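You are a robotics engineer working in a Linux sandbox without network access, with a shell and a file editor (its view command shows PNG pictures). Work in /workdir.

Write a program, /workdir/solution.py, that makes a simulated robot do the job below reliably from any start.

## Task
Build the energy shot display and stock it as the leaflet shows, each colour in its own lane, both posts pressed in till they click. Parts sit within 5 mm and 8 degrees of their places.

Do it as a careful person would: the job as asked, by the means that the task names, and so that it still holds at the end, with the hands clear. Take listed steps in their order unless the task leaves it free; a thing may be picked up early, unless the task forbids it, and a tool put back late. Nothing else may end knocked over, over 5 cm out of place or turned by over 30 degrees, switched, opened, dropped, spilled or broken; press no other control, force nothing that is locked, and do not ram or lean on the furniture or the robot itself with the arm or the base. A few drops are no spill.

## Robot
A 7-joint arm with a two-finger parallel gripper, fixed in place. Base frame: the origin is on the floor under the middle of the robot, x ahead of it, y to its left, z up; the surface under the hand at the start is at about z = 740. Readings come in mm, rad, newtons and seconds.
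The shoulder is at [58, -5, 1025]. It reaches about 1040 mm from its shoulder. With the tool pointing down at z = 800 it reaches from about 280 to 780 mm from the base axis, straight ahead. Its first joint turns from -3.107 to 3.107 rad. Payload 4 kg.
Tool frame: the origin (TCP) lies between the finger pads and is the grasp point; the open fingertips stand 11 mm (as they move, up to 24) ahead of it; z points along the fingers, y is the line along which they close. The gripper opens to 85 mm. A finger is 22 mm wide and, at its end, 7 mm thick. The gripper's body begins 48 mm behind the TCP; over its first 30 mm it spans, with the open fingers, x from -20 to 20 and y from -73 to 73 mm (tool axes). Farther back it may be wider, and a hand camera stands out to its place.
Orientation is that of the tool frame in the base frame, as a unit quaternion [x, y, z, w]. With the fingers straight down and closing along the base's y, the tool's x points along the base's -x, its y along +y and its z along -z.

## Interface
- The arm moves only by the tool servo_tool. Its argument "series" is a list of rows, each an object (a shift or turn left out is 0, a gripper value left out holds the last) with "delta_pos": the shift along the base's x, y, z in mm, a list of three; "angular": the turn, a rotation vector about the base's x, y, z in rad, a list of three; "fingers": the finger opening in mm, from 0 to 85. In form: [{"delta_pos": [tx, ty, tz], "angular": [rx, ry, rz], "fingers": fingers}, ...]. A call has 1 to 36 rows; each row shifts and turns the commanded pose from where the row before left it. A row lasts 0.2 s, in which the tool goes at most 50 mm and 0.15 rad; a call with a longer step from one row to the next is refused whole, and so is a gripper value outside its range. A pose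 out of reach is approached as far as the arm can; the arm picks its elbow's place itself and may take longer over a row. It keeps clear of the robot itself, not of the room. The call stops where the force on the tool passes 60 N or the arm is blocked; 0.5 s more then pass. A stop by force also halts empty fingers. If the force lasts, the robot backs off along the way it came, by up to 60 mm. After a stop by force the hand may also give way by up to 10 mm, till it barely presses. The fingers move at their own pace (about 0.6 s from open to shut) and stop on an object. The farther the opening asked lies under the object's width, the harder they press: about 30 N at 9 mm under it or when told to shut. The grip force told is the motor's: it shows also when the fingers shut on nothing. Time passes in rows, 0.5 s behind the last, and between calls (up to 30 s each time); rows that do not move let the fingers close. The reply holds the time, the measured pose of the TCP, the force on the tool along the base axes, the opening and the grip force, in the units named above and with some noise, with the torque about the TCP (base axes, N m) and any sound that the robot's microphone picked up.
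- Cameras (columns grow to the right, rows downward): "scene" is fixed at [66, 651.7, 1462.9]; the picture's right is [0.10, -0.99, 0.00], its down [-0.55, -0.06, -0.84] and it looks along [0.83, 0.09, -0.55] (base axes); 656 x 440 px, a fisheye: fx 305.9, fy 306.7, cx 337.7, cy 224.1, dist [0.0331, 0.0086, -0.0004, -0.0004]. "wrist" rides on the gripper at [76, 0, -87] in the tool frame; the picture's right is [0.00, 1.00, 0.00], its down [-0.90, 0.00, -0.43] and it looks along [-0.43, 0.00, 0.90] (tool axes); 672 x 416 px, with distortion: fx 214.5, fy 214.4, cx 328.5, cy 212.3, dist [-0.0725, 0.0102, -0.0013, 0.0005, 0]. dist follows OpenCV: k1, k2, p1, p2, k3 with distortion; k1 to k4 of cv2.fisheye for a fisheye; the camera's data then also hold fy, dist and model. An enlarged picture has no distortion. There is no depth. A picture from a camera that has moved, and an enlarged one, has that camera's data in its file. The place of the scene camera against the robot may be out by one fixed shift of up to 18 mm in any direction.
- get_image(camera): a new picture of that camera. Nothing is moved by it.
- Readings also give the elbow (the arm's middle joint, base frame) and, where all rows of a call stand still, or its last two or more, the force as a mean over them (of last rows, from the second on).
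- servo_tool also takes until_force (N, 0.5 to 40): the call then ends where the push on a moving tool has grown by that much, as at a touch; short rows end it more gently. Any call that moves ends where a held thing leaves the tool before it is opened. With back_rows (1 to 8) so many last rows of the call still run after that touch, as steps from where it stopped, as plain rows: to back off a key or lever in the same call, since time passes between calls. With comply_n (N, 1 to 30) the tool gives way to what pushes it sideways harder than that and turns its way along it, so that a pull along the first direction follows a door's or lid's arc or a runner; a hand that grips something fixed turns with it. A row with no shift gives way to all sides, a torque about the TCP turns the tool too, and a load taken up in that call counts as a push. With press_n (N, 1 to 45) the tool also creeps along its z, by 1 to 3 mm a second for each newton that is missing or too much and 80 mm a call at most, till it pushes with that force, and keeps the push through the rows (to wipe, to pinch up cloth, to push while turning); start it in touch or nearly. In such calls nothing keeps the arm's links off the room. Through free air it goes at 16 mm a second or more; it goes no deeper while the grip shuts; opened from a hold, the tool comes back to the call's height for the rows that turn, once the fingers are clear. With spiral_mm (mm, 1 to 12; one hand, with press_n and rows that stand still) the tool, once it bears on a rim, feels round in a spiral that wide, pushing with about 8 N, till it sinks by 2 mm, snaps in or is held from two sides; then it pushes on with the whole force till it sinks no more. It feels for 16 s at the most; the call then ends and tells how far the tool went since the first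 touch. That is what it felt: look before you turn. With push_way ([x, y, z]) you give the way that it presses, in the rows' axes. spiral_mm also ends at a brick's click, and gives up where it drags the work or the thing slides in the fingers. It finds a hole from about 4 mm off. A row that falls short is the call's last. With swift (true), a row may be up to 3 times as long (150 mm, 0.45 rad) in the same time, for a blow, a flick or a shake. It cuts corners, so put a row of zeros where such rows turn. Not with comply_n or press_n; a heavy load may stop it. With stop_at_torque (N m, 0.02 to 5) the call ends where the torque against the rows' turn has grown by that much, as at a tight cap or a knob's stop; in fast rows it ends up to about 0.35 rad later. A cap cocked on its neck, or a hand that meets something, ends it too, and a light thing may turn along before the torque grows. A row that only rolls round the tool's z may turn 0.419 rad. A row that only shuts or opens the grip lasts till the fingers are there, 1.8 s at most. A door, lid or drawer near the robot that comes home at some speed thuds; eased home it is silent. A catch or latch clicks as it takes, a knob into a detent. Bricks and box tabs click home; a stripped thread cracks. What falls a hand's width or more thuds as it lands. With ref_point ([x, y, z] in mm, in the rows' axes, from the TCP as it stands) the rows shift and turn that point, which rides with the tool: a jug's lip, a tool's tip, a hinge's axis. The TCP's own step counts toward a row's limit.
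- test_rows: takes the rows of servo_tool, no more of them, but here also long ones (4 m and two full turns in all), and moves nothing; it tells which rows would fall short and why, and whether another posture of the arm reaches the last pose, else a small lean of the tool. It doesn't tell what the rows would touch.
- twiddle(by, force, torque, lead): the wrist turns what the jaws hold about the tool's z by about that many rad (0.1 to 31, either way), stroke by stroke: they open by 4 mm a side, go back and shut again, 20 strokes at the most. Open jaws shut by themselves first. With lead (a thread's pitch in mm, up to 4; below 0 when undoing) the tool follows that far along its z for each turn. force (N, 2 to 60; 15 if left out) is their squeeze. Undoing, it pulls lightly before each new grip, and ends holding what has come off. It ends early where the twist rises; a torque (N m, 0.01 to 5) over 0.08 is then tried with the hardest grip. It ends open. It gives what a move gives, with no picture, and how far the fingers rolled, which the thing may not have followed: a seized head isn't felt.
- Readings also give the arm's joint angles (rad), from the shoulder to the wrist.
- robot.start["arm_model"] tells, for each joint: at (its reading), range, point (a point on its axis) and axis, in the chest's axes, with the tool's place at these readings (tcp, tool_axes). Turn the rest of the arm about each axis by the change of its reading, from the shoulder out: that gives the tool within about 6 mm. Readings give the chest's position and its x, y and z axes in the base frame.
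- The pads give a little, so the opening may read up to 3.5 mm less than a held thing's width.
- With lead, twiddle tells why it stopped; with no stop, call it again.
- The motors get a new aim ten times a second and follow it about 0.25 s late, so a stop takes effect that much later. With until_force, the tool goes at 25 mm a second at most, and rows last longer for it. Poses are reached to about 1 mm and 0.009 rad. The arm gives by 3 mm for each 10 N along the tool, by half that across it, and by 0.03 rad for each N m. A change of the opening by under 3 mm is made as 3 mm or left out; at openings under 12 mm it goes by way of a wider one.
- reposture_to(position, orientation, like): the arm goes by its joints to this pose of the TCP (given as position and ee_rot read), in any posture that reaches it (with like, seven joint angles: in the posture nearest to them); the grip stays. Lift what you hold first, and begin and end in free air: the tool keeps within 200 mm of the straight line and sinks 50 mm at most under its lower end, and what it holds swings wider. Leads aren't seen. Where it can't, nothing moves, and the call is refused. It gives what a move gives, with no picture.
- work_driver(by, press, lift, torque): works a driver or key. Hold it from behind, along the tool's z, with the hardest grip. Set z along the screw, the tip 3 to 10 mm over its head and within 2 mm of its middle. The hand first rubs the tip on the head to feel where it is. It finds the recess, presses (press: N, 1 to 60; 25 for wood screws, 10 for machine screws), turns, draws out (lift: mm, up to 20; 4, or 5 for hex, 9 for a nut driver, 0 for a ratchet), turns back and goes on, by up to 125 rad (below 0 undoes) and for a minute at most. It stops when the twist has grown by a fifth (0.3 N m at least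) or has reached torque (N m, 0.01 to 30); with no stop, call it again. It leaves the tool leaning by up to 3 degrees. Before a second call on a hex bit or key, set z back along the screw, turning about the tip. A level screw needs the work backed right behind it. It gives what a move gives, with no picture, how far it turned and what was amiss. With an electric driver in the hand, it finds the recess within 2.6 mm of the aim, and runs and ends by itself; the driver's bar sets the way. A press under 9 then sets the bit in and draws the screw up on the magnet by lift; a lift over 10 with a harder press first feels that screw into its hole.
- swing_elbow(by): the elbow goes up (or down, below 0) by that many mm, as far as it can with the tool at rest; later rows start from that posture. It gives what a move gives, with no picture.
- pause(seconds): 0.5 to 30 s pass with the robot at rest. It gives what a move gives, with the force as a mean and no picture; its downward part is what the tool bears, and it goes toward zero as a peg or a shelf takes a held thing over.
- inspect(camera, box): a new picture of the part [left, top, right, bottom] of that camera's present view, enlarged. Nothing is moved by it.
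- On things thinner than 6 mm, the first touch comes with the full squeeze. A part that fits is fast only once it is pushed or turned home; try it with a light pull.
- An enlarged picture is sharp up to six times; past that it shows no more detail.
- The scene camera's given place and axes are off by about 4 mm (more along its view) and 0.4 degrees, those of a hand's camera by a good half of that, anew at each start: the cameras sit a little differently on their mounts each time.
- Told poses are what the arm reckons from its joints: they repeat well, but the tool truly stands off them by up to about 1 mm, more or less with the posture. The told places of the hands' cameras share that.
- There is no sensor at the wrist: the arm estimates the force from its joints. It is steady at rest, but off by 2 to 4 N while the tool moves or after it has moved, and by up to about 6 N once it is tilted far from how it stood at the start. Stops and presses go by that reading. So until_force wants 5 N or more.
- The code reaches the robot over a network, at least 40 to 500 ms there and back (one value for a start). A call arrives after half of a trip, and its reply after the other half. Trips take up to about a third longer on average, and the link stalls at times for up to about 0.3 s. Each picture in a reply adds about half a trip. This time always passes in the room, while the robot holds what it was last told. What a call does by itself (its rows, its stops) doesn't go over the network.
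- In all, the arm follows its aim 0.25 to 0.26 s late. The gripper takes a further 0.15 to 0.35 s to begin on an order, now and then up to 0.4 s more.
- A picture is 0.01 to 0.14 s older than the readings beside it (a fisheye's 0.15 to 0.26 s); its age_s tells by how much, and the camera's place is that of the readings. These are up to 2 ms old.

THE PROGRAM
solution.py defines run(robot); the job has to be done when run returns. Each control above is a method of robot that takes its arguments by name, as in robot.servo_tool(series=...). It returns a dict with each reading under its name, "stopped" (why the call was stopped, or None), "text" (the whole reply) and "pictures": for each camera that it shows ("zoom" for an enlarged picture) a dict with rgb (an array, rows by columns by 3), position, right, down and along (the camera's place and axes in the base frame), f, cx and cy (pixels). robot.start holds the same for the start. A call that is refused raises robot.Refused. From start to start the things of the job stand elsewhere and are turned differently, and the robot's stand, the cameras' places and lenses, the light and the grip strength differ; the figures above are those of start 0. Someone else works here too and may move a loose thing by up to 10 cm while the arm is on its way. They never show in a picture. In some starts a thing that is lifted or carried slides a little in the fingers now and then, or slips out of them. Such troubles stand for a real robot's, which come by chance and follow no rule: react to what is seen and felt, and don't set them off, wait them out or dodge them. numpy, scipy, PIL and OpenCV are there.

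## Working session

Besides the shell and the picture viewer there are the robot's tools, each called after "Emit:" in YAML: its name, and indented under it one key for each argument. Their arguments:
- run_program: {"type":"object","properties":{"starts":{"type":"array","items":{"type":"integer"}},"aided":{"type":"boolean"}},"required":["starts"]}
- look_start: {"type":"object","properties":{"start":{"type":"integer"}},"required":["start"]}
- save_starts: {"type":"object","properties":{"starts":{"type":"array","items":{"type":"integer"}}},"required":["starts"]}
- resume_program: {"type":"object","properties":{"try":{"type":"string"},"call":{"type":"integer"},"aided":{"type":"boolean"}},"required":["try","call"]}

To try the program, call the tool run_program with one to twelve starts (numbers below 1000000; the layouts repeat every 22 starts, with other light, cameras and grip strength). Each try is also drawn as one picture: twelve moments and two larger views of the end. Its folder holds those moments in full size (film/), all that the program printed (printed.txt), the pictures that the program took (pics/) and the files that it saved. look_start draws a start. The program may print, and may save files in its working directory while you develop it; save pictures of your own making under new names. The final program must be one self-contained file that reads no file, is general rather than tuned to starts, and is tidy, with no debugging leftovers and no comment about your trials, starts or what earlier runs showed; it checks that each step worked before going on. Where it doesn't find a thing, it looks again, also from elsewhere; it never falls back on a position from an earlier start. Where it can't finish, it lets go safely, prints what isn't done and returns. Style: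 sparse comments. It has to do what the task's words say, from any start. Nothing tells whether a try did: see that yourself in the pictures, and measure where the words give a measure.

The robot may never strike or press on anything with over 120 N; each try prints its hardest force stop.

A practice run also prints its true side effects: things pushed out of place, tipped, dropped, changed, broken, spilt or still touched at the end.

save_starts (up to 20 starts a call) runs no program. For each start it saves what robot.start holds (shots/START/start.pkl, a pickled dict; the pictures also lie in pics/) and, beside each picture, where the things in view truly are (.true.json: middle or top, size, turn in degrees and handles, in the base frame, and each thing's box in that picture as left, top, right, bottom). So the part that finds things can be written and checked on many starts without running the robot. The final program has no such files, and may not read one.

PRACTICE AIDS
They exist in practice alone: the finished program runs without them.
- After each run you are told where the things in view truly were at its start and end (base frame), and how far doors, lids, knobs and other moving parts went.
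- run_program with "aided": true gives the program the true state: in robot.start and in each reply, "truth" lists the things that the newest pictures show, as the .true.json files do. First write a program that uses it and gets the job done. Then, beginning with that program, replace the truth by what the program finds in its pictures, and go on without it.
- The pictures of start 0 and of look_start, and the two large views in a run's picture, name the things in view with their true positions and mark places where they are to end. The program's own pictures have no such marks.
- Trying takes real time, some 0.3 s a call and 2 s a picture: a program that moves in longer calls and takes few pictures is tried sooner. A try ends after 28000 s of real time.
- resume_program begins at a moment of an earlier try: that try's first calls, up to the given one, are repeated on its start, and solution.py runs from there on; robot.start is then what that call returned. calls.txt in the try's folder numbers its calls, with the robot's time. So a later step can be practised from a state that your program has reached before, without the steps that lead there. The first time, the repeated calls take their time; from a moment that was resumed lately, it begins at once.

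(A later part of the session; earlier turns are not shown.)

```bash
cd /workdir && cat dev/src/b_vision.py
```

```text
# ---------------------------------------------------------------- pictures

# hue and its leeway in degrees, least saturation
COLOURS = {"red": (357, 16, 0.33), "orange": (21, 11, 0.45), "yellow": (44, 11, 0.58),
           "green": (128, 36, 0.24), "purple": (266, 30, 0.22), "wood": (35, 13, 0.26)}
# how likely it is that the background is lighter, and darker
SHADES = {"black": (1.0, 0.1), "grey": (1.0, 1.0), "white": (0.5, 1.0)}
FOOT_TINT = np.array([0.96, 1.0, 1.04])


class Lens:
    def __init__(self, picture):
        self.focal = np.array([picture["f"], picture.get("fy", picture["f"])], float)
        self.centre = np.array([picture["cx"], picture["cy"]], float)
        self.model = picture.get("model")
        self.dist = np.array(picture.get("dist", np.zeros(5)), float)
        self.size = np.array(picture["rgb"].shape[1::-1])

    def project(self, rays):
        plane = rays[..., :2] / np.maximum(rays[..., 2:], 1e-3)
        square = (plane ** 2).sum(axis=-1, keepdims=True)
        if self.model == "fisheye":
            radius = np.sqrt(square) + 1e-9
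            angle = np.arctan(radius)
            plane = plane * angle / radius * np.polyval([*self.dist[3::-1], 1], angle ** 2)
        elif self.dist.any():
            k1, k2, p1, p2, k3 = self.dist
            square, skew = np.minimum(square, 9), np.array([p2, p1])
            plane = plane * (np.polyval([k3, k2, k1, 1], square) + 2 * (plane @ skew)[..., None].clip(-0.1, 0.1))
            plane = plane + square * skew
        return np.clip(plane * self.focal + self.centre, -2e4, 2e4)

    def contains(self, pixels, border=2):
        return ((pixels >= border) & (pixels <= self.size - 1 - border)).all(axis=-1)


def told_pose(picture):
    pose = np.eye(4)
    axes = np.array([picture["right"], picture["down"], picture["along"]], float).T
    pose[:3, :3] = Rotation.from_matrix(axes).as_matrix()
    pose[:3, 3] = picture["position"]
    return pose


def sample(image, pixels):
    spots = np.float32(pixels).reshape(-1, 2)
    padded = np.zeros((-(-len(spots) // 1024) * 1024 or 1024, 2), np.float32)
    padded[:len(spots)] = spots
    values = cv2.remap(image, padded.reshape(-1, 1024, 2), None, cv2.INTER_LINEAR)
    return values.reshape(len(padded), -1)[:len(spots)].reshape(pixels.shape[:-1] + image.shape[2:])


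class Mount:
    """Where a camera is said to sit on the tool, by how much that is out, and its colour cast."""

    def __init__(self, told):
        self.told, self.error, self.cast = told, np.eye(4), np.ones(3, np.float32)


class View:
    def __init__(self, picture, mount=None, gap=None):
        self.lens, self.told = Lens(picture), told_pose(picture)
        self.mount, self.gap = mount or Mount(np.eye(4)), gap
        self.rgb = np.float32(picture["rgb"])
        self.tool = self.told @ inv(self.mount.told)
        self.free = np.ones(self.rgb.shape[:2], np.float32)
        self.layers = {}
        if gap is not None:
            for box in hand_boxes(gap):
                if box.high[2] > -70:
                    self.paint(self.free, apply(self.tool, Box(box.low - 1, box.high + 1).corners()), 0)

    @property
    def pose(self):
        return self.told @ self.mount.error

    @property
    def eye(self):
        return self.pose[:3, 3]

    def project(self, points):
        return self.lens.project(apply(inv(self.pose), points))

    def paint(self, image, corners, value):
        rays = apply(inv(self.pose), corners)
        if rays[:, 2].max() < 5:
            return
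        rays /= np.maximum(rays[:, 2:], 1)
        rays[:, 2] = 1
        hull = rays[cv2.convexHull(np.float32(rays[:, :2]), returnPoints=False).ravel()]
        dense = np.linspace(hull, np.roll(hull, -1, axis=0), 12, axis=1).reshape(-1, 3)
        cv2.fillPoly(image, [np.int32(np.round(self.lens.project(dense)))], value)

    def unhidden(self, points, others, grow=2.0):
        clear = sample(self.free, self.project(points)) > 0.99
        for other in others:
            clear &= ~other.hides(self.eye, points, grow)
        return clear

    def likeness(self, colour):
        """For each pixel, 0 to 1: how much it looks like that colour."""
        if "hsv" not in self.layers:
            smooth = cv2.GaussianBlur(self.rgb, (0, 0), 0.9) / (255 * self.mount.cast)
            self.layers["hsv"] = cv2.cvtColor(smooth, cv2.COLOR_RGB2HSV)
        if colour not in self.layers:
            hue, saturation, value = cv2.split(self.layers["hsv"])
            middle, leeway, least = COLOURS[colour]
            off = np.abs((hue - middle + 180) % 360 - 180)
            self.layers[colour] = np.float32(np.clip(0.5 + 2 * (1 - off / leeway), 0, 1)
                                             * np.clip(0.5 + (saturation - least) / 0.14, 0, 1)
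                                             * np.clip((value - 0.05) / 0.05, 0, 1))
        return self.layers[colour]


# ---------------------------------------------------------------- fitting outlines to edges

class Edges:
    """The picture edges that lie within a range (mm) of a thing's expected edges."""

    def __init__(self, view, thing, others, span):
        self.view, self.thing, pose = view, thing, thing.pose
        points, ways, marked = thing.shape.edges(apply(inv(pose), view.eye))
        world = apply(pose, points)
        pixels = view.project(world)
        scale = view.lens.focal[0] / np.maximum(apply(inv(view.pose), world)[:, 2], 30)
        keep = view.lens.contains(pixels, 5) & view.unhidden(world, others)
        points, ways, marked, pixels, scale = (a[keep] for a in (points, ways, marked, pixels, scale))
        along = unit(view.project(apply(pose, points + 0.2 * ways)) - pixels)
        self.points, self.normals, self.scale = points, along[:, ::-1] * (1, -1), scale
        self.offsets, self.trust = np.zeros(len(points)), np.zeros(len(points))
        # Points along one straight edge share their errors, so together they count as a few.
        sectors = np.int32(np.round(heading(along.T) * 8 / np.pi)) % 16
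        self.shares = 1 / (1 + np.bincount(sectors, minlength=16)[sectors] / 12)
        if len(points):
            shift, self.trust = self.search(thing.colour, pixels, along, marked, np.clip(span * scale, 1.5, 60))
            self.offsets = (pixels * self.normals).sum(axis=1) + shift

    def search(self, colour, pixels, along, marked, spans):
        half = np.ceil(spans.max()) + 4
        steps = np.arange(-half, half + 0.1, 0.5)
        spots = (pixels[:, None, None] + steps[:, None, None] * self.normals[:, None, None]
                 + np.arange(-1.5, 2)[:, None] * along[:, None, None])
        profile = sample(self.view.rgb, spots).mean(axis=2)
        slope = 2 * ndimage.gaussian_filter1d(profile, 1.8, axis=1, order=1, mode="nearest")
        outward = slope.sum(axis=2) / np.sqrt(3)
        strength = np.sqrt(outward ** 2 + 3 * np.maximum((slope ** 2).sum(axis=2) - outward ** 2, 0))
        fitting = self.plausibility(colour, spots, outward, marked)
        fitting *= ndimage.minimum_filter1d(sample(self.view.free, spots).min(axis=2), 7, axis=1) > 0.99
        peak = (strength >= np.roll(strength, 1, 1)) & (strength > np.roll(strength, -1, 1))
        near = np.abs(steps) / spans[:, None]
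        score = np.sqrt(strength) * fitting * peak * (near <= 1) * (1 - 0.5 * near ** 2)
        rows, best = np.arange(len(score)), score.argmax(axis=1).clip(1, len(steps) - 2)
        before, top, after = (strength[rows, best + k] for k in (-1, 0, 1))
        fine = np.clip(0.25 * (after - before) / np.maximum(2 * top - before - after, 1e-6), -0.25, 0.25)
        grain = max(np.percentile(strength, 25), 0.3)
        trust = np.clip((top - 1.5 * min(grain, 1.5)) / 3, 0, 1) * (score[rows, best] > 0)
        return steps[best] + fine, trust * np.minimum(2 * fitting[rows, best], 1)

    def plausibility(self, colour, spots, outward, marked):
        if colour in COLOURS:
            like = sample(self.view.likeness(colour), spots).mean(axis=2)
            outline = np.clip(np.roll(like, 5, 1) - np.roll(like, -5, 1), 0.15, 1)
        else:
            outline = np.where(outward > 0, *SHADES[colour])
        return np.where(marked[:, None], outward > 0, outline)

    def misses(self, pose):
        return (self.view.project(apply(pose, self.points)) * self.normals).sum(axis=1) - self.offsets


def solve(misses, weights, soft, values, leeway, rounds=4):
    """Robust least squares with a prior about zero; gives the values and their spread."""
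    for _ in range(rounds):
        now = misses(values)
        slopes = np.array([(misses(values + 1e-3 * step) - now) / 1e-3 if step.any() else 0 * now
                           for step in np.diag(leeway)])
        weighted = slopes * weights / (1 + (now / soft) ** 2) ** 2
        normal = weighted @ slopes.T + np.eye(len(values))
        values = values - leeway * np.linalg.solve(normal, weighted @ now + values / np.maximum(leeway, 1e-12))
    return values, leeway * np.sqrt(np.diag(inv(normal)))


class Fit:
    """A thing's pose as the views show it; leeway is the doubt beforehand, in the pivot's axes.

    The parts in the rack or the stand count as its own outline.
    """

    def __init__(self, views, thing, others, leeway, spans, guess=None, pivot=None):
        guess = thing.pose if guess is None else guess
        pivot = frame(apply(guess, thing.shape.middle)) if pivot is None else pivot
        trial = Thing(thing.kind, thing.colour, guess)
        riders = [Thing(t.kind, t.colour, t.local, trial) for t in others if t.holder is thing]
        scene = [trial] + riders + [t for t in others if thing not in (t, t.holder)]
        members = [(trial, np.eye(4))] + [(rider, rider.local) for rider in riders if thing.kind != "foot"]
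        values = np.zeros(7)

        def posed(v):
            return pivot @ frame(v[:3], v[3:6]) @ inv(pivot) @ guess

        def misses(v):
            pose = posed(v)
            return np.concatenate([edges.misses(pose @ local) for edges, local in found]) + v[6]

        for span in spans:
            trial.pose = posed(values)
            found = [(Edges(view, member, [t for t in scene if t is not member], span), local)
                     for view in views for member, local in members]
            trust, shares, scale = np.hstack([(edges.trust, edges.shares, edges.scale) for edges, _ in found])
            # The seventh value lets blur widen or narrow the outline as a whole.
            values, self.spread = solve(misses, trust * shares, np.maximum(0.6 * span * scale, 1), values,
                                        np.array([*leeway, 0.4]))
        self.pose, self.change, self.found = posed(values), values[:6], found
        close = (np.abs(misses(values)) < np.maximum(0.8, 0.3 * scale)) * np.minimum(2 * trust, 1)
        self.count = len(trust)
        self.support = float(close @ shares / max(shares.sum(), 1))


def calibrate(mount, foot, foot_views, pad_views):
    """Sets the camera's mount and the foot so that all views agree and the pads are in their place."""
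    guess, values = foot.pose, np.zeros(13)
    leeway = np.array([*on_table(8, 0.05, 10), 2.5, 2.5, 3.5, 0.005, 0.005, 0.005, 0.4])

    def misses(v):
        mount.error, foot.pose = frame(v[6:9], v[9:12]), guess @ frame(v[:3], v[3:6])
        return np.concatenate([edges.misses(edges.thing.pose) for edges in found]) + v[12]

    for span in (7, 5, 3.5, 3, 2, 1.2, 0.8):
        seen = [(view, foot) for view in foot_views]
        seen += [(view, Thing("pads", "black", view.tool)) for view in pad_views if span <= 3]
        found = [Edges(view, thing, [], span) for view, thing in seen]
        trust = np.concatenate([edges.trust * (0.03 if edges.thing is foot else 0.1) for edges in found])
        scale = np.concatenate([edges.scale for edges in found])
        values, _ = solve(misses, trust, np.maximum(0.6 * span * scale, 1), values, leeway)
        close = np.abs(misses(values)) < 1
    return np.average(close, weights=trust + 0.01)


def colour_cast(views, foot):
    spots = apply(foot.pose, list(product(range(-100, 101, 5), (-100, -77, 67, 95), [FOOT_TOP])))
    colours = np.vstack([sample(view.rgb, view.project(spots))[view.unhidden(spots, [])] for view in views]) + 1
    return np.float32(np.median(colours / colours.mean(axis=1, keepdims=True), axis=0) / FOOT_TINT)


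def on_table(shift, yaw, height=0.0):
    return shift, shift, height, 0, 0, yaw


# ---------------------------------------------------------------- searching

def edge_field(image, valid):
    """At each cell, the doubled angle of the edge there as a vector of length 0 to 1."""
    shade = np.log(cv2.GaussianBlur(image, (0, 0), 0.6) + 12)
    shade += 2 * (shade - shade.mean(axis=2, keepdims=True))
    slope = cv2.Sobel(shade, -1, 1, 0) + 1j * cv2.Sobel(shade, -1, 0, 1)
    field = (slope ** 2).sum(axis=2) * cv2.erode(valid, np.ones((5, 5)))
    field /= cv2.dilate(np.abs(field), np.ones((3, 3))) + 0.15
    return np.dstack([field.real, field.imag])


def plan_view(views, colour, rim_level, body_level):
    """The edges at one level and the colour at another, averaged over the views."""
    total, seen = 0, 0
    for view in views:
        pixels = view.project(rim_level)
        valid = np.float32(sample(view.free, pixels) > 0.99)
        like = sample(view.likeness(colour), view.project(body_level)) if colour in COLOURS else 0
        total, seen = total + np.dstack([edge_field(sample(view.rgb, pixels), valid), like * valid]), seen + valid
    total /= np.maximum(seen, min(len(views), 1.5))[..., None]
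    total[..., 2] **= 2
    return np.float32(total)


def matches(views, thing, level, middle, half, others, room=2.0, step=3.0):
    """Scores and poses, best first, for a thing that stands on that level somewhere about the middle."""
    rim, ways, _ = thing.shape.edges(2000 * UP)
    cells = int(norm(rim[:, :2], axis=1).max() / step) + 7
    ground, body = (lattice(middle, half + cells * step, step, level + z)
                    for z in (np.median(rim[:, 2]), 0.7 * thing.shape.size[2]))
    image = plan_view(views, thing.colour, ground, body)
    places = body[cells:-cells, cells:-cells].reshape(-1, 3)
    best, turns = np.zeros(len(places)), np.zeros(len(places))
    for yaw in [0] if thing.kind in ROUND else np.arange(0, np.pi * (2 if thing.shape.marks else 1), 2 / cells):
        spots = np.int32(np.round(apply(flat(0, 0, 0, yaw), rim)[:, :2] / step)) + cells
        normals = -(np.exp(1j * yaw) * (ways[:, 0] + 1j * ways[:, 1])) ** 2 / len(rim)
        pattern, inside = np.zeros((2 * cells + 1,) * 2, complex), np.zeros((2 * cells + 1,) * 2)
        np.add.at(pattern, (spots[:, 1], spots[:, 0]), normals)
        cv2.fillConvexPoly(inside, cv2.convexHull(spots), 1)
        around = cv2.dilate(inside, np.ones((11, 11))) - inside
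        layers = [pattern.real, pattern.imag, 0.6 * inside / inside.sum() - 0.4 * around / around.sum()]
        score = cv2.matchTemplate(image, np.float32(np.dstack(layers)), cv2.TM_CCORR).ravel()
        turns[score > best], best = yaw, np.maximum(score, best)
    if thing.colour in COLOURS and thing.colour != "wood":
        best *= cv2.dilate(image[cells:-cells, cells:-cells, 2], np.ones((9, 9))).ravel() > 0.1
    for other in others:
        best[other.distance(places) < room] = 0
    while best.max() > 0.1:
        i = best.argmax()
        yield best[i], flat(*places[i, :2], level, turns[i])
        best[norm(places - places[i], axis=1) < 28] = 0


def find(views, thing, level, middle, half, others, count=1, least=0.38):
    """Fits for up to so many such things that stand on that level, none of them inside another thing."""
    fits, found = [], []
    taken = [other for other in others if thing not in (other, other.holder)]
    for score, guess in islice(matches(views, thing, level, middle, half, taken), count + 3):
        for turn in (0, np.pi) if thing.shape.marks else (0,):
            fits.append(Fit(views, thing, others, on_table(6, 0.06), (6, 4, 2.5, 2), guess @ flat(0, 0, 0, turn)))
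            fits[-1].score = (fits[-1].support + score) / 2
    for fit in sorted(fits, key=lambda fit: -fit.score):
        twin = Thing(thing.kind, thing.colour, fit.pose)
        if len(found) < count and fit.score > least and all(t.distance(twin.middle[None]) > 2 for t in taken):
            found.append(fit)
            taken.append(twin)
    return found
```

```bash
cd /workdir && cat dev/src/bb_fallen.py dev/src/c_arm.py
```

```text
# ---------------------------------------------------------------- searching for fallen parts

def unexplained(view, colour, others):
    """The edges and the colour in a view that the known things don't account for."""
    valid = view.free.copy()
    for other in others:
        points = apply(other.pose, other.shape.edges(apply(inv(other.pose), view.eye))[0])
        pixels = view.project(points)[view.unhidden(points, [t for t in others if t is not other], 0)]
        valid[tuple(np.int32(np.round(pixels[:, ::-1])).T)] = 0
        if other.colour == colour or other.kind == "leaflet":
            view.paint(valid, other.corners, 0)
    like = view.likeness(colour) * cv2.erode(valid, np.ones((3, 3))) if colour in COLOURS else 0 * valid
    return np.float32(np.dstack([edge_field(view.rgb, valid), like]))


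def card_scores(view, image, thing, middles, turns):
    """How well the part's outline, taken as a flat card, lies on the image in each of many poses."""
    rim, ways, _ = thing.shape.edges(thing.shape.middle - (0, 2000, 0))
    chosen = np.linspace(0, len(rim), 28, endpoint=False).astype(int)
    rim, ways = (rim[chosen] - thing.shape.middle)[:, ::2], ways[chosen][:, ::2]
    middles = apply(inv(view.pose), middles)
    axes = turns.transpose(0, 2, 1)[:, ::2] @ view.pose[:3, :3]
    if thing.kind in ROUND:
        axes[:, 0] = unit(np.cross(axes[:, 1], middles))
    pixels, onward = (view.lens.project(np.float32(middles[:, None] + points @ axes)) for points in (rim, rim + ways))
    along = (onward - pixels) @ (1, 1j) * middles[:, 2:] / view.lens.focal[0]
    edges = sample(image, pixels)[..., :2] @ (1, -1j)
    inside = sample(image, pixels + 0.15 * (pixels.mean(axis=1, keepdims=True) - pixels))[..., 2]
    return (0.5 * inside - (edges * along ** 2).real / np.maximum(np.abs(along) ** 2, 0.3)).mean(axis=1)


def squared(thing, pose):
    """The pose with a round part's x laid level, and an axis that is nearly plumb made quite so."""
    if thing.kind in ROUND:
        pose = pose @ flat(0, 0, 0, np.arctan2(-pose[2, 0], pose[2, 1]))
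    axis = pose[:3, np.abs(pose[2, :3]).argmax()]
    turn = np.cross(axis, UP) * np.sign(axis[2])
    return turned_about(pose, apply(pose, thing.shape.middle), turn * (norm(turn) < 0.05))


def find_fallen(views, thing, middle, half, others, ground):
    """Fits for a part that may lie any way; ground gives the height of what lies under points."""
    others = [other for other in others if other is not thing]
    images = [unexplained(view, thing.colour, others) for view in views]
    ends = np.array(list(product(*zip(-thing.shape.size / 2, thing.shape.size / 2))))
    random, count = np.random.default_rng(0), 60000
    tilts = random.normal(size=(count, 2)) * random.choice((0.02, 0.25, 0.7), (count, 2))
    tilts[:, 1] += random.choice((0, np.pi / 2), count, p=(0.25, 0.75))
    turns = Rotation.from_euler("ZYX", np.c_[random.uniform(0, 2 * np.pi, count), tilts]).as_matrix()
    middles = middle + random.uniform(-half, half, (count, 3))
    middles[:, 2] = 0
    body = middles[:, None] + np.vstack([ends, 0.4 * ends]) @ turns.transpose(0, 2, 1)
    lifts = np.sort(ground(body) - body[..., 2], axis=1)
    middles[:, 2] = lifts[np.arange(count), random.choice((-1, -1, -2, -4), count)]
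    for blur in np.geomspace(5, 1, 12):
        scores = sum(card_scores(view, cv2.GaussianBlur(image, (0, 0), blur) * np.float32([blur, blur, 1]),
                                 thing, middles, turns) for view, image in zip(views, images)) / len(views)
        # The best pose in each small cell lives on, so that several places stay in the running.
        order = np.argsort(-scores)
        best = order[np.sort(np.unique(middles[order] // 12, axis=0, return_index=True)[1])[:60]]
        kept = scores[best], middles[best], turns[best]
        shifts, swings = random.normal(size=(2, 80, len(best), 3)) * blur * np.linspace(0, 1.5, 80)[:, None, None]
        swings /= np.maximum(norm(thing.shape.size * (1 - np.eye(3)), axis=1) / 3, 20)
        middles = (kept[1] + shifts).reshape(-1, 3)
        turns = np.tile(kept[2], (80, 1, 1)) @ Rotation.from_rotvec(swings.reshape(-1, 3)).as_matrix()
    fits = []
    for score, place, turn in islice(zip(*kept), 6):
        for flip in (0, np.pi):
            guess = frame(place, Rotation.from_matrix(turn).as_rotvec()) @ frame(turn=(0, flip, 0))
            fit = Fit(views, thing, others, (5, 5, 5, 0.1, 0.1, 0.1), (8, 5, 3, 2), guess @ frame(-thing.shape.middle))
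            fit.score, fit.pose = (fit.support + score) / 2, squared(thing, fit.pose)
            fits.append(fit)
    return sorted(fits, key=lambda fit: -fit.score)


# ---------------------------------------------------------------- the arm

SHOULDER = np.array([60.0, 0.0, 1025.0])
UPPER_ARM, FOREARM, HAND = 421.0, 314.0, 310.0
REACH = 722.0
DOWN = np.diag([1.0, -1.0, -1.0, 1.0])


class Trouble(Exception):
    """A step that didn't work."""


def upright_tool(point, yaw, lean=0.0):
    """Fingers down, the camera towards yaw; a lean above 0 points them that way too."""
    return flat(*point, yaw) @ DOWN @ frame(turn=(0, lean, 0))


def bearing(point):
    return heading(point[:2] - SHOULDER[:2])


def radius_of(point):
    return norm(point[:2] - SHOULDER[:2])


def around_base(radius, angle, z):
    return np.array([SHOULDER[0] + radius * np.cos(angle), SHOULDER[1] + radius * np.sin(angle), z])


def to_polar(pose):
    """Radius, bearing, height, roll and lean (two values) of the tool, seen from the first joint."""
    point = pose[:3, 3]
    local = flat(0, 0, 0, -bearing(point)) @ pose
    lean = unit(np.cross(-UP, local[:3, 2])) * np.arccos(np.clip(-local[2, 2], -1, 1))
    roll = heading((frame(turn=-lean) @ local)[:, 0])
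    return np.array([radius_of(point), bearing(point), point[2], roll, lean[0], lean[1]])


def from_polar(polar):
    radius, angle, z, roll, lean_x, lean_y = polar
    return (flat(*around_base(radius, angle, z), angle) @ frame(turn=(lean_x, lean_y, 0))
            @ flat(0, 0, 0, roll) @ DOWN)


def reach_left(pose):
    """Roughly the mm that the arm has to spare at this pose."""
    wrist = pose[:3, 3] - HAND * pose[:3, 2] - SHOULDER
    span = norm(wrist)
    bend = np.arccos(np.clip((span ** 2 + FOREARM ** 2 - UPPER_ARM ** 2) / (2 * span * FOREARM), -1, 1))
    pitch = np.arcsin(wrist[2] / span) - bend
    forearm = np.append(unit(wrist[:2]) * np.cos(pitch), np.sin(pitch))
    return min(REACH - span, norm(wrist[:2]) - 185, span - 265, 300 * (1.95 - np.arccos(forearm @ pose[:3, 2])))


def leaned_into_reach(pose):
    point = pose[:3, 3]
    side = np.array([np.sin(bearing(point)), -np.cos(bearing(point)), 0]) * (1 if radius_of(point) > 420 else -1)
    for lean in np.arange(0, 1.0, 0.01):
        leaned = turned_about(pose, point, side * lean)
        if reach_left(leaned) >= -3:
            return leaned
    return pose


def between(a, b, share):
    return frame((b[:3, 3] - a[:3, 3]) * share) @ turned_about(a, a[:3, 3], turn_between(a, b) * share)


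def straight(a, b):
    count = int(max(norm(b[:3, 3] - a[:3, 3]) / 10, norm(turn_between(a, b)) / 0.05)) + 1
    return [between(a, b, share) for share in np.arange(1, count + 1) / count]


def paced(path, speed, spin):
    """One pose for each row along a dense path, easing in and out."""
    costs = [max(norm(b[:3, 3] - a[:3, 3]) / speed, norm(turn_between(a, b)) / spin, 1e-6)
             for a, b in zip(path, path[1:])]
    marks = np.append(0, np.cumsum(costs))
    easing = 3 if speed > 10 and marks[-1] > 0.3 else 1
    count = int(np.ceil(marks[-1])) + easing - 1
    pace = np.minimum(np.minimum(np.arange(count) + 1, count - np.arange(count)), easing)
    poses = []
    for mark in np.cumsum(pace) / pace.sum() * marks[-1]:
        i = min(np.searchsorted(marks, mark), len(path) - 1)
        poses.append(between(path[i - 1], path[i], (mark - marks[i - 1]) / costs[i - 1]))
    return poses


class Arm:
    def __init__(self, robot):
        self.robot, self.load, self.sounds = robot, None, ""
        self.read(robot.start)
        self.aim = self.pose
        picture = robot.start["pictures"].get("wrist") or robot.get_image(camera="wrist")["pictures"]["wrist"]
        self.lens = Lens(picture)
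        self.mount = Mount(inv(self.pose) @ told_pose(picture))

    def read(self, reply):
        self.pose = frame(reply["position"], Rotation.from_quat(reply["ee_rot"]).as_rotvec())
        self.gap, self.squeeze, self.joints = reply["finger_gap"], reply["finger_force"], reply["joint angles"]
        self.sounds += reply.get("heard") or ""

    @property
    def gripping(self):
        return self.gap > 2 and self.squeeze > 5

    def servo(self, rows, **options):
        reply = self.robot.servo_tool(series=rows, **options)
        self.read(reply)
        if reply["stopped"] or "press_n" in options:
            self.aim = self.pose
        elif not rows[-1] and norm(reply["force"]) < 4:
            self.aim = between(self.aim, self.pose, 0.4)
        if self.load and (not self.gripping or "left the tool" in (reply["stopped"] or "")):
            self.aim = self.pose
            self.unload(None)
            raise Trouble("it slipped out of the fingers")
        return reply["stopped"]

    def follow(self, path, speed=42.0, spin=0.125, gap=None, rest=2, **options):
        """Runs along the path; gives the reason if it was stopped."""
        poses = [self.aim] + paced([self.aim] + path, speed, spin)
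        rows = [{"delta_pos": (b[:3, 3] - a[:3, 3]).tolist(), "angular": turn_between(a, b).tolist()}
                for a, b in zip(poses, poses[1:])] + [{}] * rest
        if gap is not None:
            rows[0]["fingers"] = float(gap)
        self.aim = poses[-1]
        for first in range(0, len(rows), 36):
            stopped = self.servo(rows[first:first + 36], **options)
            if stopped:
                return stopped
        return None

    def arrive(self, path, **options):
        stopped = self.follow(path, **options)
        for _ in range(2):
            if norm(self.pose[:3, 3] - path[-1][:3, 3]) < 4 and norm(turn_between(self.pose, path[-1])) < 0.04:
                return
            if stopped:
                break
            self.aim = self.pose
            stopped = self.follow(straight(self.pose, path[-1]), speed=10, until_force=15)
        self.aim = self.pose
        raise Trouble("the hand met something" if stopped else "the arm doesn't get there")

    def move(self, goal, **options):
        self.arrive([leaned_into_reach(pose) for pose in straight(self.aim, goal)], **options)

    def arc(self, goal, height):
        """Poses at that height that lead round the base from above the tool to above the goal."""
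        a, b = to_polar(self.aim), to_polar(goal)
        a[2], b[2], a[3] = height, height, self.joints[6] + wrap(a[3] - self.joints[6])
        if abs(a[3] + wrap(b[3] - a[3])) < 3.3:
            b[3] = a[3] + wrap(b[3] - a[3])
        poses = []
        for share in np.linspace(0, 1, 41):
            polar = a + share * (b - a)
            way = abs(b[1] - a[1]) * polar[0]
            polar[0] = min(polar[0], max(540, a[0] - share * way, b[0] - (1 - share) * way))
            poses.append(from_polar(polar))
        return poses

    def untwist(self):
        """An arm that reaches over backwards would run out of turn at its first joint."""
        angle = bearing(self.pose[:3, 3])
        if abs(self.joints[0] - angle) > 1.2 or min(self.joints[3], self.joints[5]) < 0:
            goal = upright_tool(around_base(400, angle, 1130), angle)
            self.move(raised(self.aim, goal[2, 3] - self.aim[2, 3]))
            self.read(self.robot.reposture_to(position=goal[:3, 3].tolist(), like=[angle, 0.3, 0, 1.4, 0, 1.4, 0],
                                              orientation=Rotation.from_matrix(goal[:3, :3]).as_quat().tolist()))
            self.aim = self.pose

    def grip(self, gap):
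        self.servo([{"fingers": float(gap)}, {}, {}])

    def unload(self, holder):
        self.load.hand_to(holder)
        self.load = None

    def look(self, points=None, zoom=6.0):
        """A wrist picture; with points, enlarged as far as they stay in it."""
        reply = None
        if points is not None:
            camera = self.pose @ self.mount.told @ self.mount.error
            pixels = np.clip(self.lens.project(apply(inv(camera), points)), 0, self.lens.size)
            half = self.lens.size / 2 * max(1 / zoom, *((np.ptp(pixels, axis=0) + 12) / self.lens.size))
            if half[0] < 0.4 * self.lens.size[0]:
                middle = np.clip((pixels.min(axis=0) + pixels.max(axis=0)) / 2, half, self.lens.size - half)
                box = [int(round(v)) for v in (*(middle - half), *(middle + half))]
                reply = self.robot.inspect(camera="wrist", box=box)["pictures"]["zoom"]
        picture = reply or self.robot.get_image(camera="wrist")["pictures"]["wrist"]
        view = View(picture, self.mount, self.gap)
        self.pose, self.aim = view.tool, between(self.aim, view.tool, 0.4)
        return view
```

```bash
cd /workdir && cat dev/src/d_bench.py dev/src/e_plan.py
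```

```text
# ---------------------------------------------------------------- what stands where

# Seen from the foot's bearing: angle, roll and lean of the views over the table.
SURVEY = (((0, 0, 0.2), (0.42, 0, 0.25), (0.42, 1.57, 0.25), (-0.42, 0, 0.25), (-0.42, -1.57, 0.35)),
          ((-0.55, -0.7, 0.3), (-0.2, 0.8, 0.35), (0.2, -0.8, 0.35), (0.7, 0.4, 0.3)))


def inside_by(outline, points):
    """How far the points lie within the convex hull of the outline, seen from above."""
    sides = ConvexHull(outline[:, :2]).equations
    return -(points[:, :2] @ sides[:, :2].T + sides[:, 2]).max(axis=1)


class Bench:
    def __init__(self, arm):
        self.arm, self.table = arm, 740.0
        self.foot = Thing("foot", "black", np.eye(4))
        self.things, self.lanes, self.outline = [self.foot], {}, None

    def clearance(self, points, but=()):
        """The least distance from the points to the table and to the things on it."""
        room = points[:, 2].min() - self.table
        for thing in self.things:
            near = norm(points - thing.middle, axis=1) < norm(thing.shape.size) / 2 + min(room, 40)
            if thing not in but and near.any():
                room = min(room, thing.distance(points[near]).min())
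        return min(room, 40)

    def skyline(self, margin, but):
        """A function that gives, for points, the top of whatever stands within the margin."""
        def cells(points):
            return tuple(np.int32(np.clip(points[..., i] / 4 + 350.5, 0, 699)) for i in (0, 1))

        tops = np.full((700, 700), self.table)
        for thing in self.things:
            if thing is not but:
                np.maximum.at(tops, cells(thing.skin), thing.skin[:, 2])
        tops = cv2.dilate(tops, cv2.getStructuringElement(cv2.MORPH_ELLIPSE, (margin // 4 * 2 + 7,) * 2))
        tops = cv2.erode(tops, np.ones((5, 5)))
        return lambda points: tops[cells(points)]

    def free_spots(self, but):
        spots = lattice(self.foot.middle, 480, 20, self.table).reshape(-1, 3)
        room = np.min([t.distance(spots + 10 * UP) for t in self.things if t is not but], axis=0)
        room = np.minimum(np.minimum(room, 110), 50 + inside_by(self.outline, spots))
        worth = room - 0.3 * np.maximum(norm((spots - SHOULDER)[:, :2], axis=1) - 620, 0)
        for _ in range(5):
            yield spots[worth.argmax()]
            worth[norm(spots - spots[worth.argmax()], axis=1) < 90] = -np.inf

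    def go(self, goal, gap=None, lowest=0.0):
        """Travels high enough for the hand and its load to clear what stands on the way."""
        arm, load = self.arm, self.arm.load
        body = hand_skin(round(max(arm.gap, gap or 0)))[::2]
        if load:
            body = np.vstack([body, apply(load.local, load.shape.skin)])
        skyline = self.skyline(18, load)
        arc = arm.arc(goal, self.table + max(lowest, 60 if load else 150))
        way = np.linspace(0, norm(arc[-1][:3, 3] - arc[0][:3, 3]), len(arc))
        lifts = np.zeros(len(arc))
        lifts[[0, -1]] = np.array([arm.aim[2, 3], goal[2, 3]]) - arc[0][2, 3]
        for _ in range(2):
            bodies = np.array([apply(leaned_into_reach(raised(*pair)), body) for pair in zip(arc, lifts)])
            lifts += np.maximum((skyline(bodies) + 26 - bodies[..., 2]).max(axis=1), 0)
            lifts = np.maximum((lifts - np.abs(way[:, None] - way)).max(axis=1), 0)
        up, down = ([leaned_into_reach(pose) for pose in straight(end, raised(end, arc[0][2, 3] + lift - end[2, 3]))]
                    for end, lift in ((arm.aim, lifts[0]), (goal, lifts[-1])))
        arm.arrive(up, speed=25, rest=0)
        arm.arrive([leaned_into_reach(raised(*pair)) for pair in zip(arc, lifts)] + down[::-1] + [goal],
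                   speed=30 if load else 42, gap=gap)

    def view_from(self, point, roll, lean, points=None):
        tool = leaned_into_reach(upright_tool(point, bearing(point) + roll, lean))
        self.go(tool, None if self.arm.load else 85, lowest=210)
        return self.arm.look(points)

    def views_round(self, middle, offset, points=None):
        middle = around_base(np.clip(radius_of(middle), 330, 680), bearing(middle), self.table)
        for roll in (-2.0, 0, 2.0) if self.arm.joints[6] < 0 else (2.0, 0, -2.0):
            yield self.view_from(apply(flat(*middle, bearing(middle) + roll), (offset, 0, 210)), roll, 0.1, points)

    def spot_foot(self, view, half):
        for fit in find([view], self.foot, self.table, view.tool[:3, 3], half, [], least=0.2):
            fit = Fit([view], self.foot, [], on_table(8, 0.06, 10), (6, 3, 1.5), fit.pose)
            self.foot.pose = fit.pose
            return fit.support
        return 0

    def find_foot(self):
        view = self.arm.look()
        for angle in (0.6, 0, 1.2, -0.5, 0.3):
            if self.spot_foot(view, 500) > 0.5:
                middle = self.foot.middle
                view = self.view_from(around_base(min(radius_of(middle), 520), bearing(middle), 1040), 0, 0.2)
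                if self.spot_foot(view, 200) > 0.7 and self.calibrate() > 0.8:
                    self.table = self.foot.pose[2, 3]
                    return
            view = self.view_from(around_base(480, angle, 1100), 0, 0.2)
        raise Trouble("the display's foot isn't to be seen")

    def calibrate(self):
        arm, foot_views, pad_views = self.arm, [], []
        for view in self.views_round(self.foot.middle, -45, self.foot.pose[:3, 3] + ring(120)):
            foot_views.append(view)
            pad_views.append(arm.look(apply(arm.pose, SHAPES["pads"].corners * 1.1)))
            pad_views[-1].free[:] = 1
        agreement = calibrate(arm.mount, self.foot, foot_views, pad_views)
        arm.mount.cast = colour_cast(foot_views, self.foot)
        return agreement

    def survey(self):
        self.find_foot()
        middle, views = self.foot.middle, []
        for stations in SURVEY:
            for angle, roll, lean in stations:
                point = around_base(min(radius_of(middle), 520) - 10, bearing(middle) + angle, self.table + 335)
                views.append(self.view_from(point, roll, lean))
            try:
                return self.take_stock(views)
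            except Trouble:
                if stations is SURVEY[-1]:
                    raise

    def add(self, views, kind, colour, count=1, contents=()):
        thing = Thing(kind, colour, np.eye(4))
        parts = [Thing(*content, thing) for content in contents]
        fits = find(views, thing, self.table, self.foot.middle, 640, self.things + parts, count)
        if len(fits) < count:
            raise Trouble(f"not every {thing} is to be seen")
        thing.pose = fits[0].pose
        self.things += [thing] + parts + [Thing(kind, colour, fit.pose) for fit in fits[1:]]

    def read_leaflet(self, views):
        leaflet, fits = Thing("leaflet", "white", np.eye(4)), []
        bars = matches(views, Thing("bar", "red", np.eye(4)), self.table + PLAN_BAR[2, 3],
                       self.foot.middle, 640, self.things, room=45)
        for (_, bar), turn in product(islice(bars, 4), (0, np.pi)):
            guess = bar @ flat(0, 0, 0, turn) @ inv(PLAN_BAR) @ LEAFLET_REST
            fits.append(Fit(views, leaflet, self.things, (6, 6, 4, 0.02, 0.03, 0.05), (14, 9, 5, 3),
                            guess, guess @ frame(PLAN_RIM.mean(axis=0))))
        fits = [fit for fit in fits if fit.support > 0.6]
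        if not fits:
            raise Trouble("the leaflet isn't to be seen")
        leaflet.pose = max(fits, key=lambda fit: fit.support).pose
        self.things.append(leaflet)
        shown = {colour: sum(sample(view.likeness(colour) * view.free, view.project(apply(leaflet.pose, PLAN_LANES)))
                             for view in views).mean(axis=1) for colour in FLAVOURS}
        order = max(permutations(FLAVOURS), key=lambda order: sum(shown[c][i] for i, c in enumerate(order)))
        self.lanes = dict(zip(order, LANES))

    def take_stock(self, views):
        self.things = [self.foot]
        self.add(views, "rack", "wood", contents=RACK_PARTS)
        self.add(views, "header", "red")
        self.read_leaflet(views)
        for colour in FLAVOURS:
            self.add(views, "bottle", colour, len(WELL_ROWS))
        self.add(views, "stand", "wood", contents=STAND_PARTS)
        corners = np.vstack([thing.corners for thing in self.things])
        self.outline = corners[ConvexHull(corners[:, :2]).vertices]

    def confirm(self, views, thing, leeway, spans=(6, 3, 1.5), pivot=None, least=0.45):
        """Whether the thing is about where it should be; if so, its pose is brought up to date."""
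        fit = Fit(views, thing, self.things, leeway, spans, pivot=pivot)
        if fit.support > least:
            thing.pose = fit.pose
        return fit.support > least

    def find_again(self, views, thing, middle):
        if self.confirm(views, thing, on_table(4, 0.03), least=0.62):
            return True
        if thing.kind in HOLDERS:
            fits = find(views, thing, self.table, middle, 160, self.things)
        else:
            fits = find_fallen(views, thing, middle, 150, self.things, self.skyline(0, thing))
        if not fits or fits[0].support < 0.5:
            return False
        thing.holder, thing.pose = None, fits[0].pose
        return True

    def review(self, thing):
        """Finds the thing and its neighbours again: round where it was, then farther afield."""
        last = thing.middle
        spots = lattice(last, 660, 220, self.table).reshape(-1, 3)
        for spot in sorted(spots[inside_by(self.outline, spots) > -100], key=lambda spot: norm(spot - last)):
            views = list(self.views_round(spot, 20))
            for other in self.things:
                loose = other.holder is None and other is not thing and other.kind != "leaflet"
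                if loose and other.distance(spot[None]) < 110:
                    self.find_again(views, other, other.middle)
            if self.find_again(views, thing, spot):
                return
        raise Trouble(f"the {thing} isn't to be found")


# ---------------------------------------------------------------- choosing grips

# From the part's top. Along the part, height, yaw, width, opening to take it, opening to let go, cost.
TOP_GRIPS = {
    "panel": [(x, 72, 0, 5, 24, 16, cost) for x, cost in ((28, 0), (0, 0.4), (-28, 0.6), (55, 1.2), (-55, 1.5))],
    "divider": [(x, 50, 0, 5, 24, 16, cost) for x, cost in ((0, 0), (25, 0.3), (-25, 0.6))],
    "header": [(x, 38, 0, 22, 42, 36, cost) for x, cost in ((35, 0), (0, 1), (-35, 2))],
    "tag": [(0, 45, np.pi / 2, 56, 72, 63, 0)],
    "bottle": [(0, 66, 0, 34, 50, 41, 0), (0, 75, 0, 34, 50, 41, 0.5), (0, 101, 0, 26, 40, 33, 2)],
    "post": [(0, 106, 0, 16, 36, 30, 0), (0, 128, 0, 16, 36, 30, 1.5)],
}
# From the side of a part that lies. Places (along, height), yaws, width, opening, reach past the middle.
SIDE_GRIPS = {
    "panel": ([(0, 41), (35, 41), (-35, 41)], (0, np.pi), 82, 85, 2),
    "divider": ([(0, 28), (30, 28), (-30, 28)], (0, np.pi), 56, 66, 2),
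    "header": ([(0, 25), (40, 25), (-40, 25)], (0, np.pi), 50, 64, 9),
    "tag": ([(0, 27)], (np.pi / 2, -np.pi / 2), 56, 66, 2),
    "bottle": ([(0, 45), (0, 25)], (np.pi / 2, -np.pi / 2), 34, 48, 14),
    "post": ([(0, 75), (0, 105), (0, 45)], (np.pi / 2, -np.pi / 2), 16, 30, 7),
}
LEANS = np.arange(-8, 9) / 10
# Upright, on end, and lying.
RESTS = ([(0, 0, 0)], [(0, np.pi / 2, 0), (0, -np.pi / 2, 0)], [(-np.pi / 2, 0, 0)])

Grip = namedtuple("Grip", "tool width opening release approach cost")
Plan = namedtuple("Plan", "cost grip start goal")


@lru_cache(maxsize=None)
def grips_of(kind, from_side):
    shape, grips = SHAPES[kind], []
    for (x, z, yaw, *gaps, cost), lean in product(TOP_GRIPS[kind], LEANS):
        grips.append(Grip(upright_tool((x, 0, z), yaw, lean), *gaps, shape.size[2] - z + 45, cost + 3 * abs(lean)))
    places, yaws, width, opening, bite = SIDE_GRIPS[kind]
    for (x, z), yaw, lean in product(places, yaws, LEANS) if from_side else ():
        tips = upright_tool((0, 0, 5 + 6 * abs(np.sin(lean)) - bite), yaw, lean)
        tool = frame((x, 0, z), (np.pi / 2, 0, 0)) @ backed_off(tips, fingertip(width) - 5)
        grips.append(Grip(tool, width, opening, opening, 55, 3 if (x, z) == places[0] else 5))
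    grips = [grip for grip in grips if min(box.distance(apply(inv(grip.tool), shape.skin)).min()
                                           for box in hand_boxes(grip.opening)) > 1]
    return sorted(grips, key=lambda grip: grip.cost)


def twins(kind, pose):
    """The poses in which the part looks just the same."""
    count = 24 if kind in ROUND else 2
    return [pose @ flat(0, 0, 0, 2 * np.pi * i / count) for i in range(count)]


def table_places(bench, part, turns):
    rests = [frame(turn=turn) @ frame(-part.shape.middle) for turn in turns]
    return [flat(*spot, yaw) @ raised(rest, -apply(rest, part.shape.corners)[:, 2].min())
            for spot in bench.free_spots(part) for rest in rests for yaw in np.arange(12) * np.pi / 6]


def reach_cost(tool):
    spare = min(reach_left(tool), reach_left(raised(tool, 35)))
    roll, tilt = abs(to_polar(tool)[3]) / np.pi, np.arccos(np.clip(-tool[2, 2], -1, 1))
    if spare < 0 or tilt > 1.1:
        return np.inf
    return max(25 - spare, 0) / 15 + 0.3 * roll + roll ** 6 + 12 * max(tilt - 0.8, 0)


def room_cost(bench, part, tool, gaps):
    """The hand keeps off the things, and off the room by staying over the work and the base."""
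    hand = apply(tool, hand_skin(*gaps))
    room = bench.clearance(hand, but=[part])
    beyond = -inside_by(np.vstack([bench.outline, SHOULDER + ring(280)]), hand).min()
    if room < 1.5 or beyond > 110:
        return np.inf
    return max(9 - room, 0) ** 2 / 25 + max(25 - room, 0) / 60 + max(beyond - 60, 0) ** 2 / 800


def sight_cost(bench, part, goal, tool):
    """How much of the part's lower end is hidden just before it goes in."""
    above = raised(goal, 30)
    eye = (raised(tool, 30) @ bench.arm.mount.told)[:3, 3]
    outline = apply(above, part.shape.edges(apply(inv(above), eye))[0])
    low = outline[outline[:, 2] < outline[:, 2].min() + 20]
    return 2 * np.any([t.hides(eye, low, 2) for t in bench.things if t is not part], axis=0).mean()


def standing_cost(bench, part, goal):
    room = bench.clearance(apply(raised(goal, 18), part.shape.skin), but=[part])
    return np.inf if room < 8 else max(18 - room, 0) / 4


def cheapest(poses, grip, limit, further_cost):
    best = (limit, None)
    poses = [pose for pose in poses if (pose @ grip.tool)[2, 2] < -0.4]
    for cost, pose in sorted(((reach_cost(pose @ grip.tool), pose) for pose in poses), key=lambda pair: pair[0]):
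        if cost < best[0]:
            best = min(best, (cost + further_cost(pose, pose @ grip.tool), pose), key=lambda pair: pair[0])
    return best


def best_plan(bench, part, goals, to_table=False):
    """The grip that suits both where the part is and one of the goals; its cost is endless if there is none."""
    def taking_cost(_, tool):
        return room_cost(bench, part, tool, (grip.width, grip.opening))

    def putting_cost(goal, tool):
        return (room_cost(bench, part, tool, (grip.width, grip.release))
                + (standing_cost(bench, part, goal) if to_table else sight_cost(bench, part, goal, tool)))

    best = Plan(np.inf, None, None, None)
    for grip in grips_of(part.kind, to_table):
        if grip.cost >= best.cost:
            break
        taking, start = cheapest(twins(part.kind, part.pose), grip, best.cost - grip.cost, taking_cost)
        if start is not None:
            putting, goal = cheapest(goals, grip, best.cost - grip.cost - taking, putting_cost)
            if goal is not None:
                best = Plan(grip.cost + taking + putting, grip, start, goal)
    return best
```

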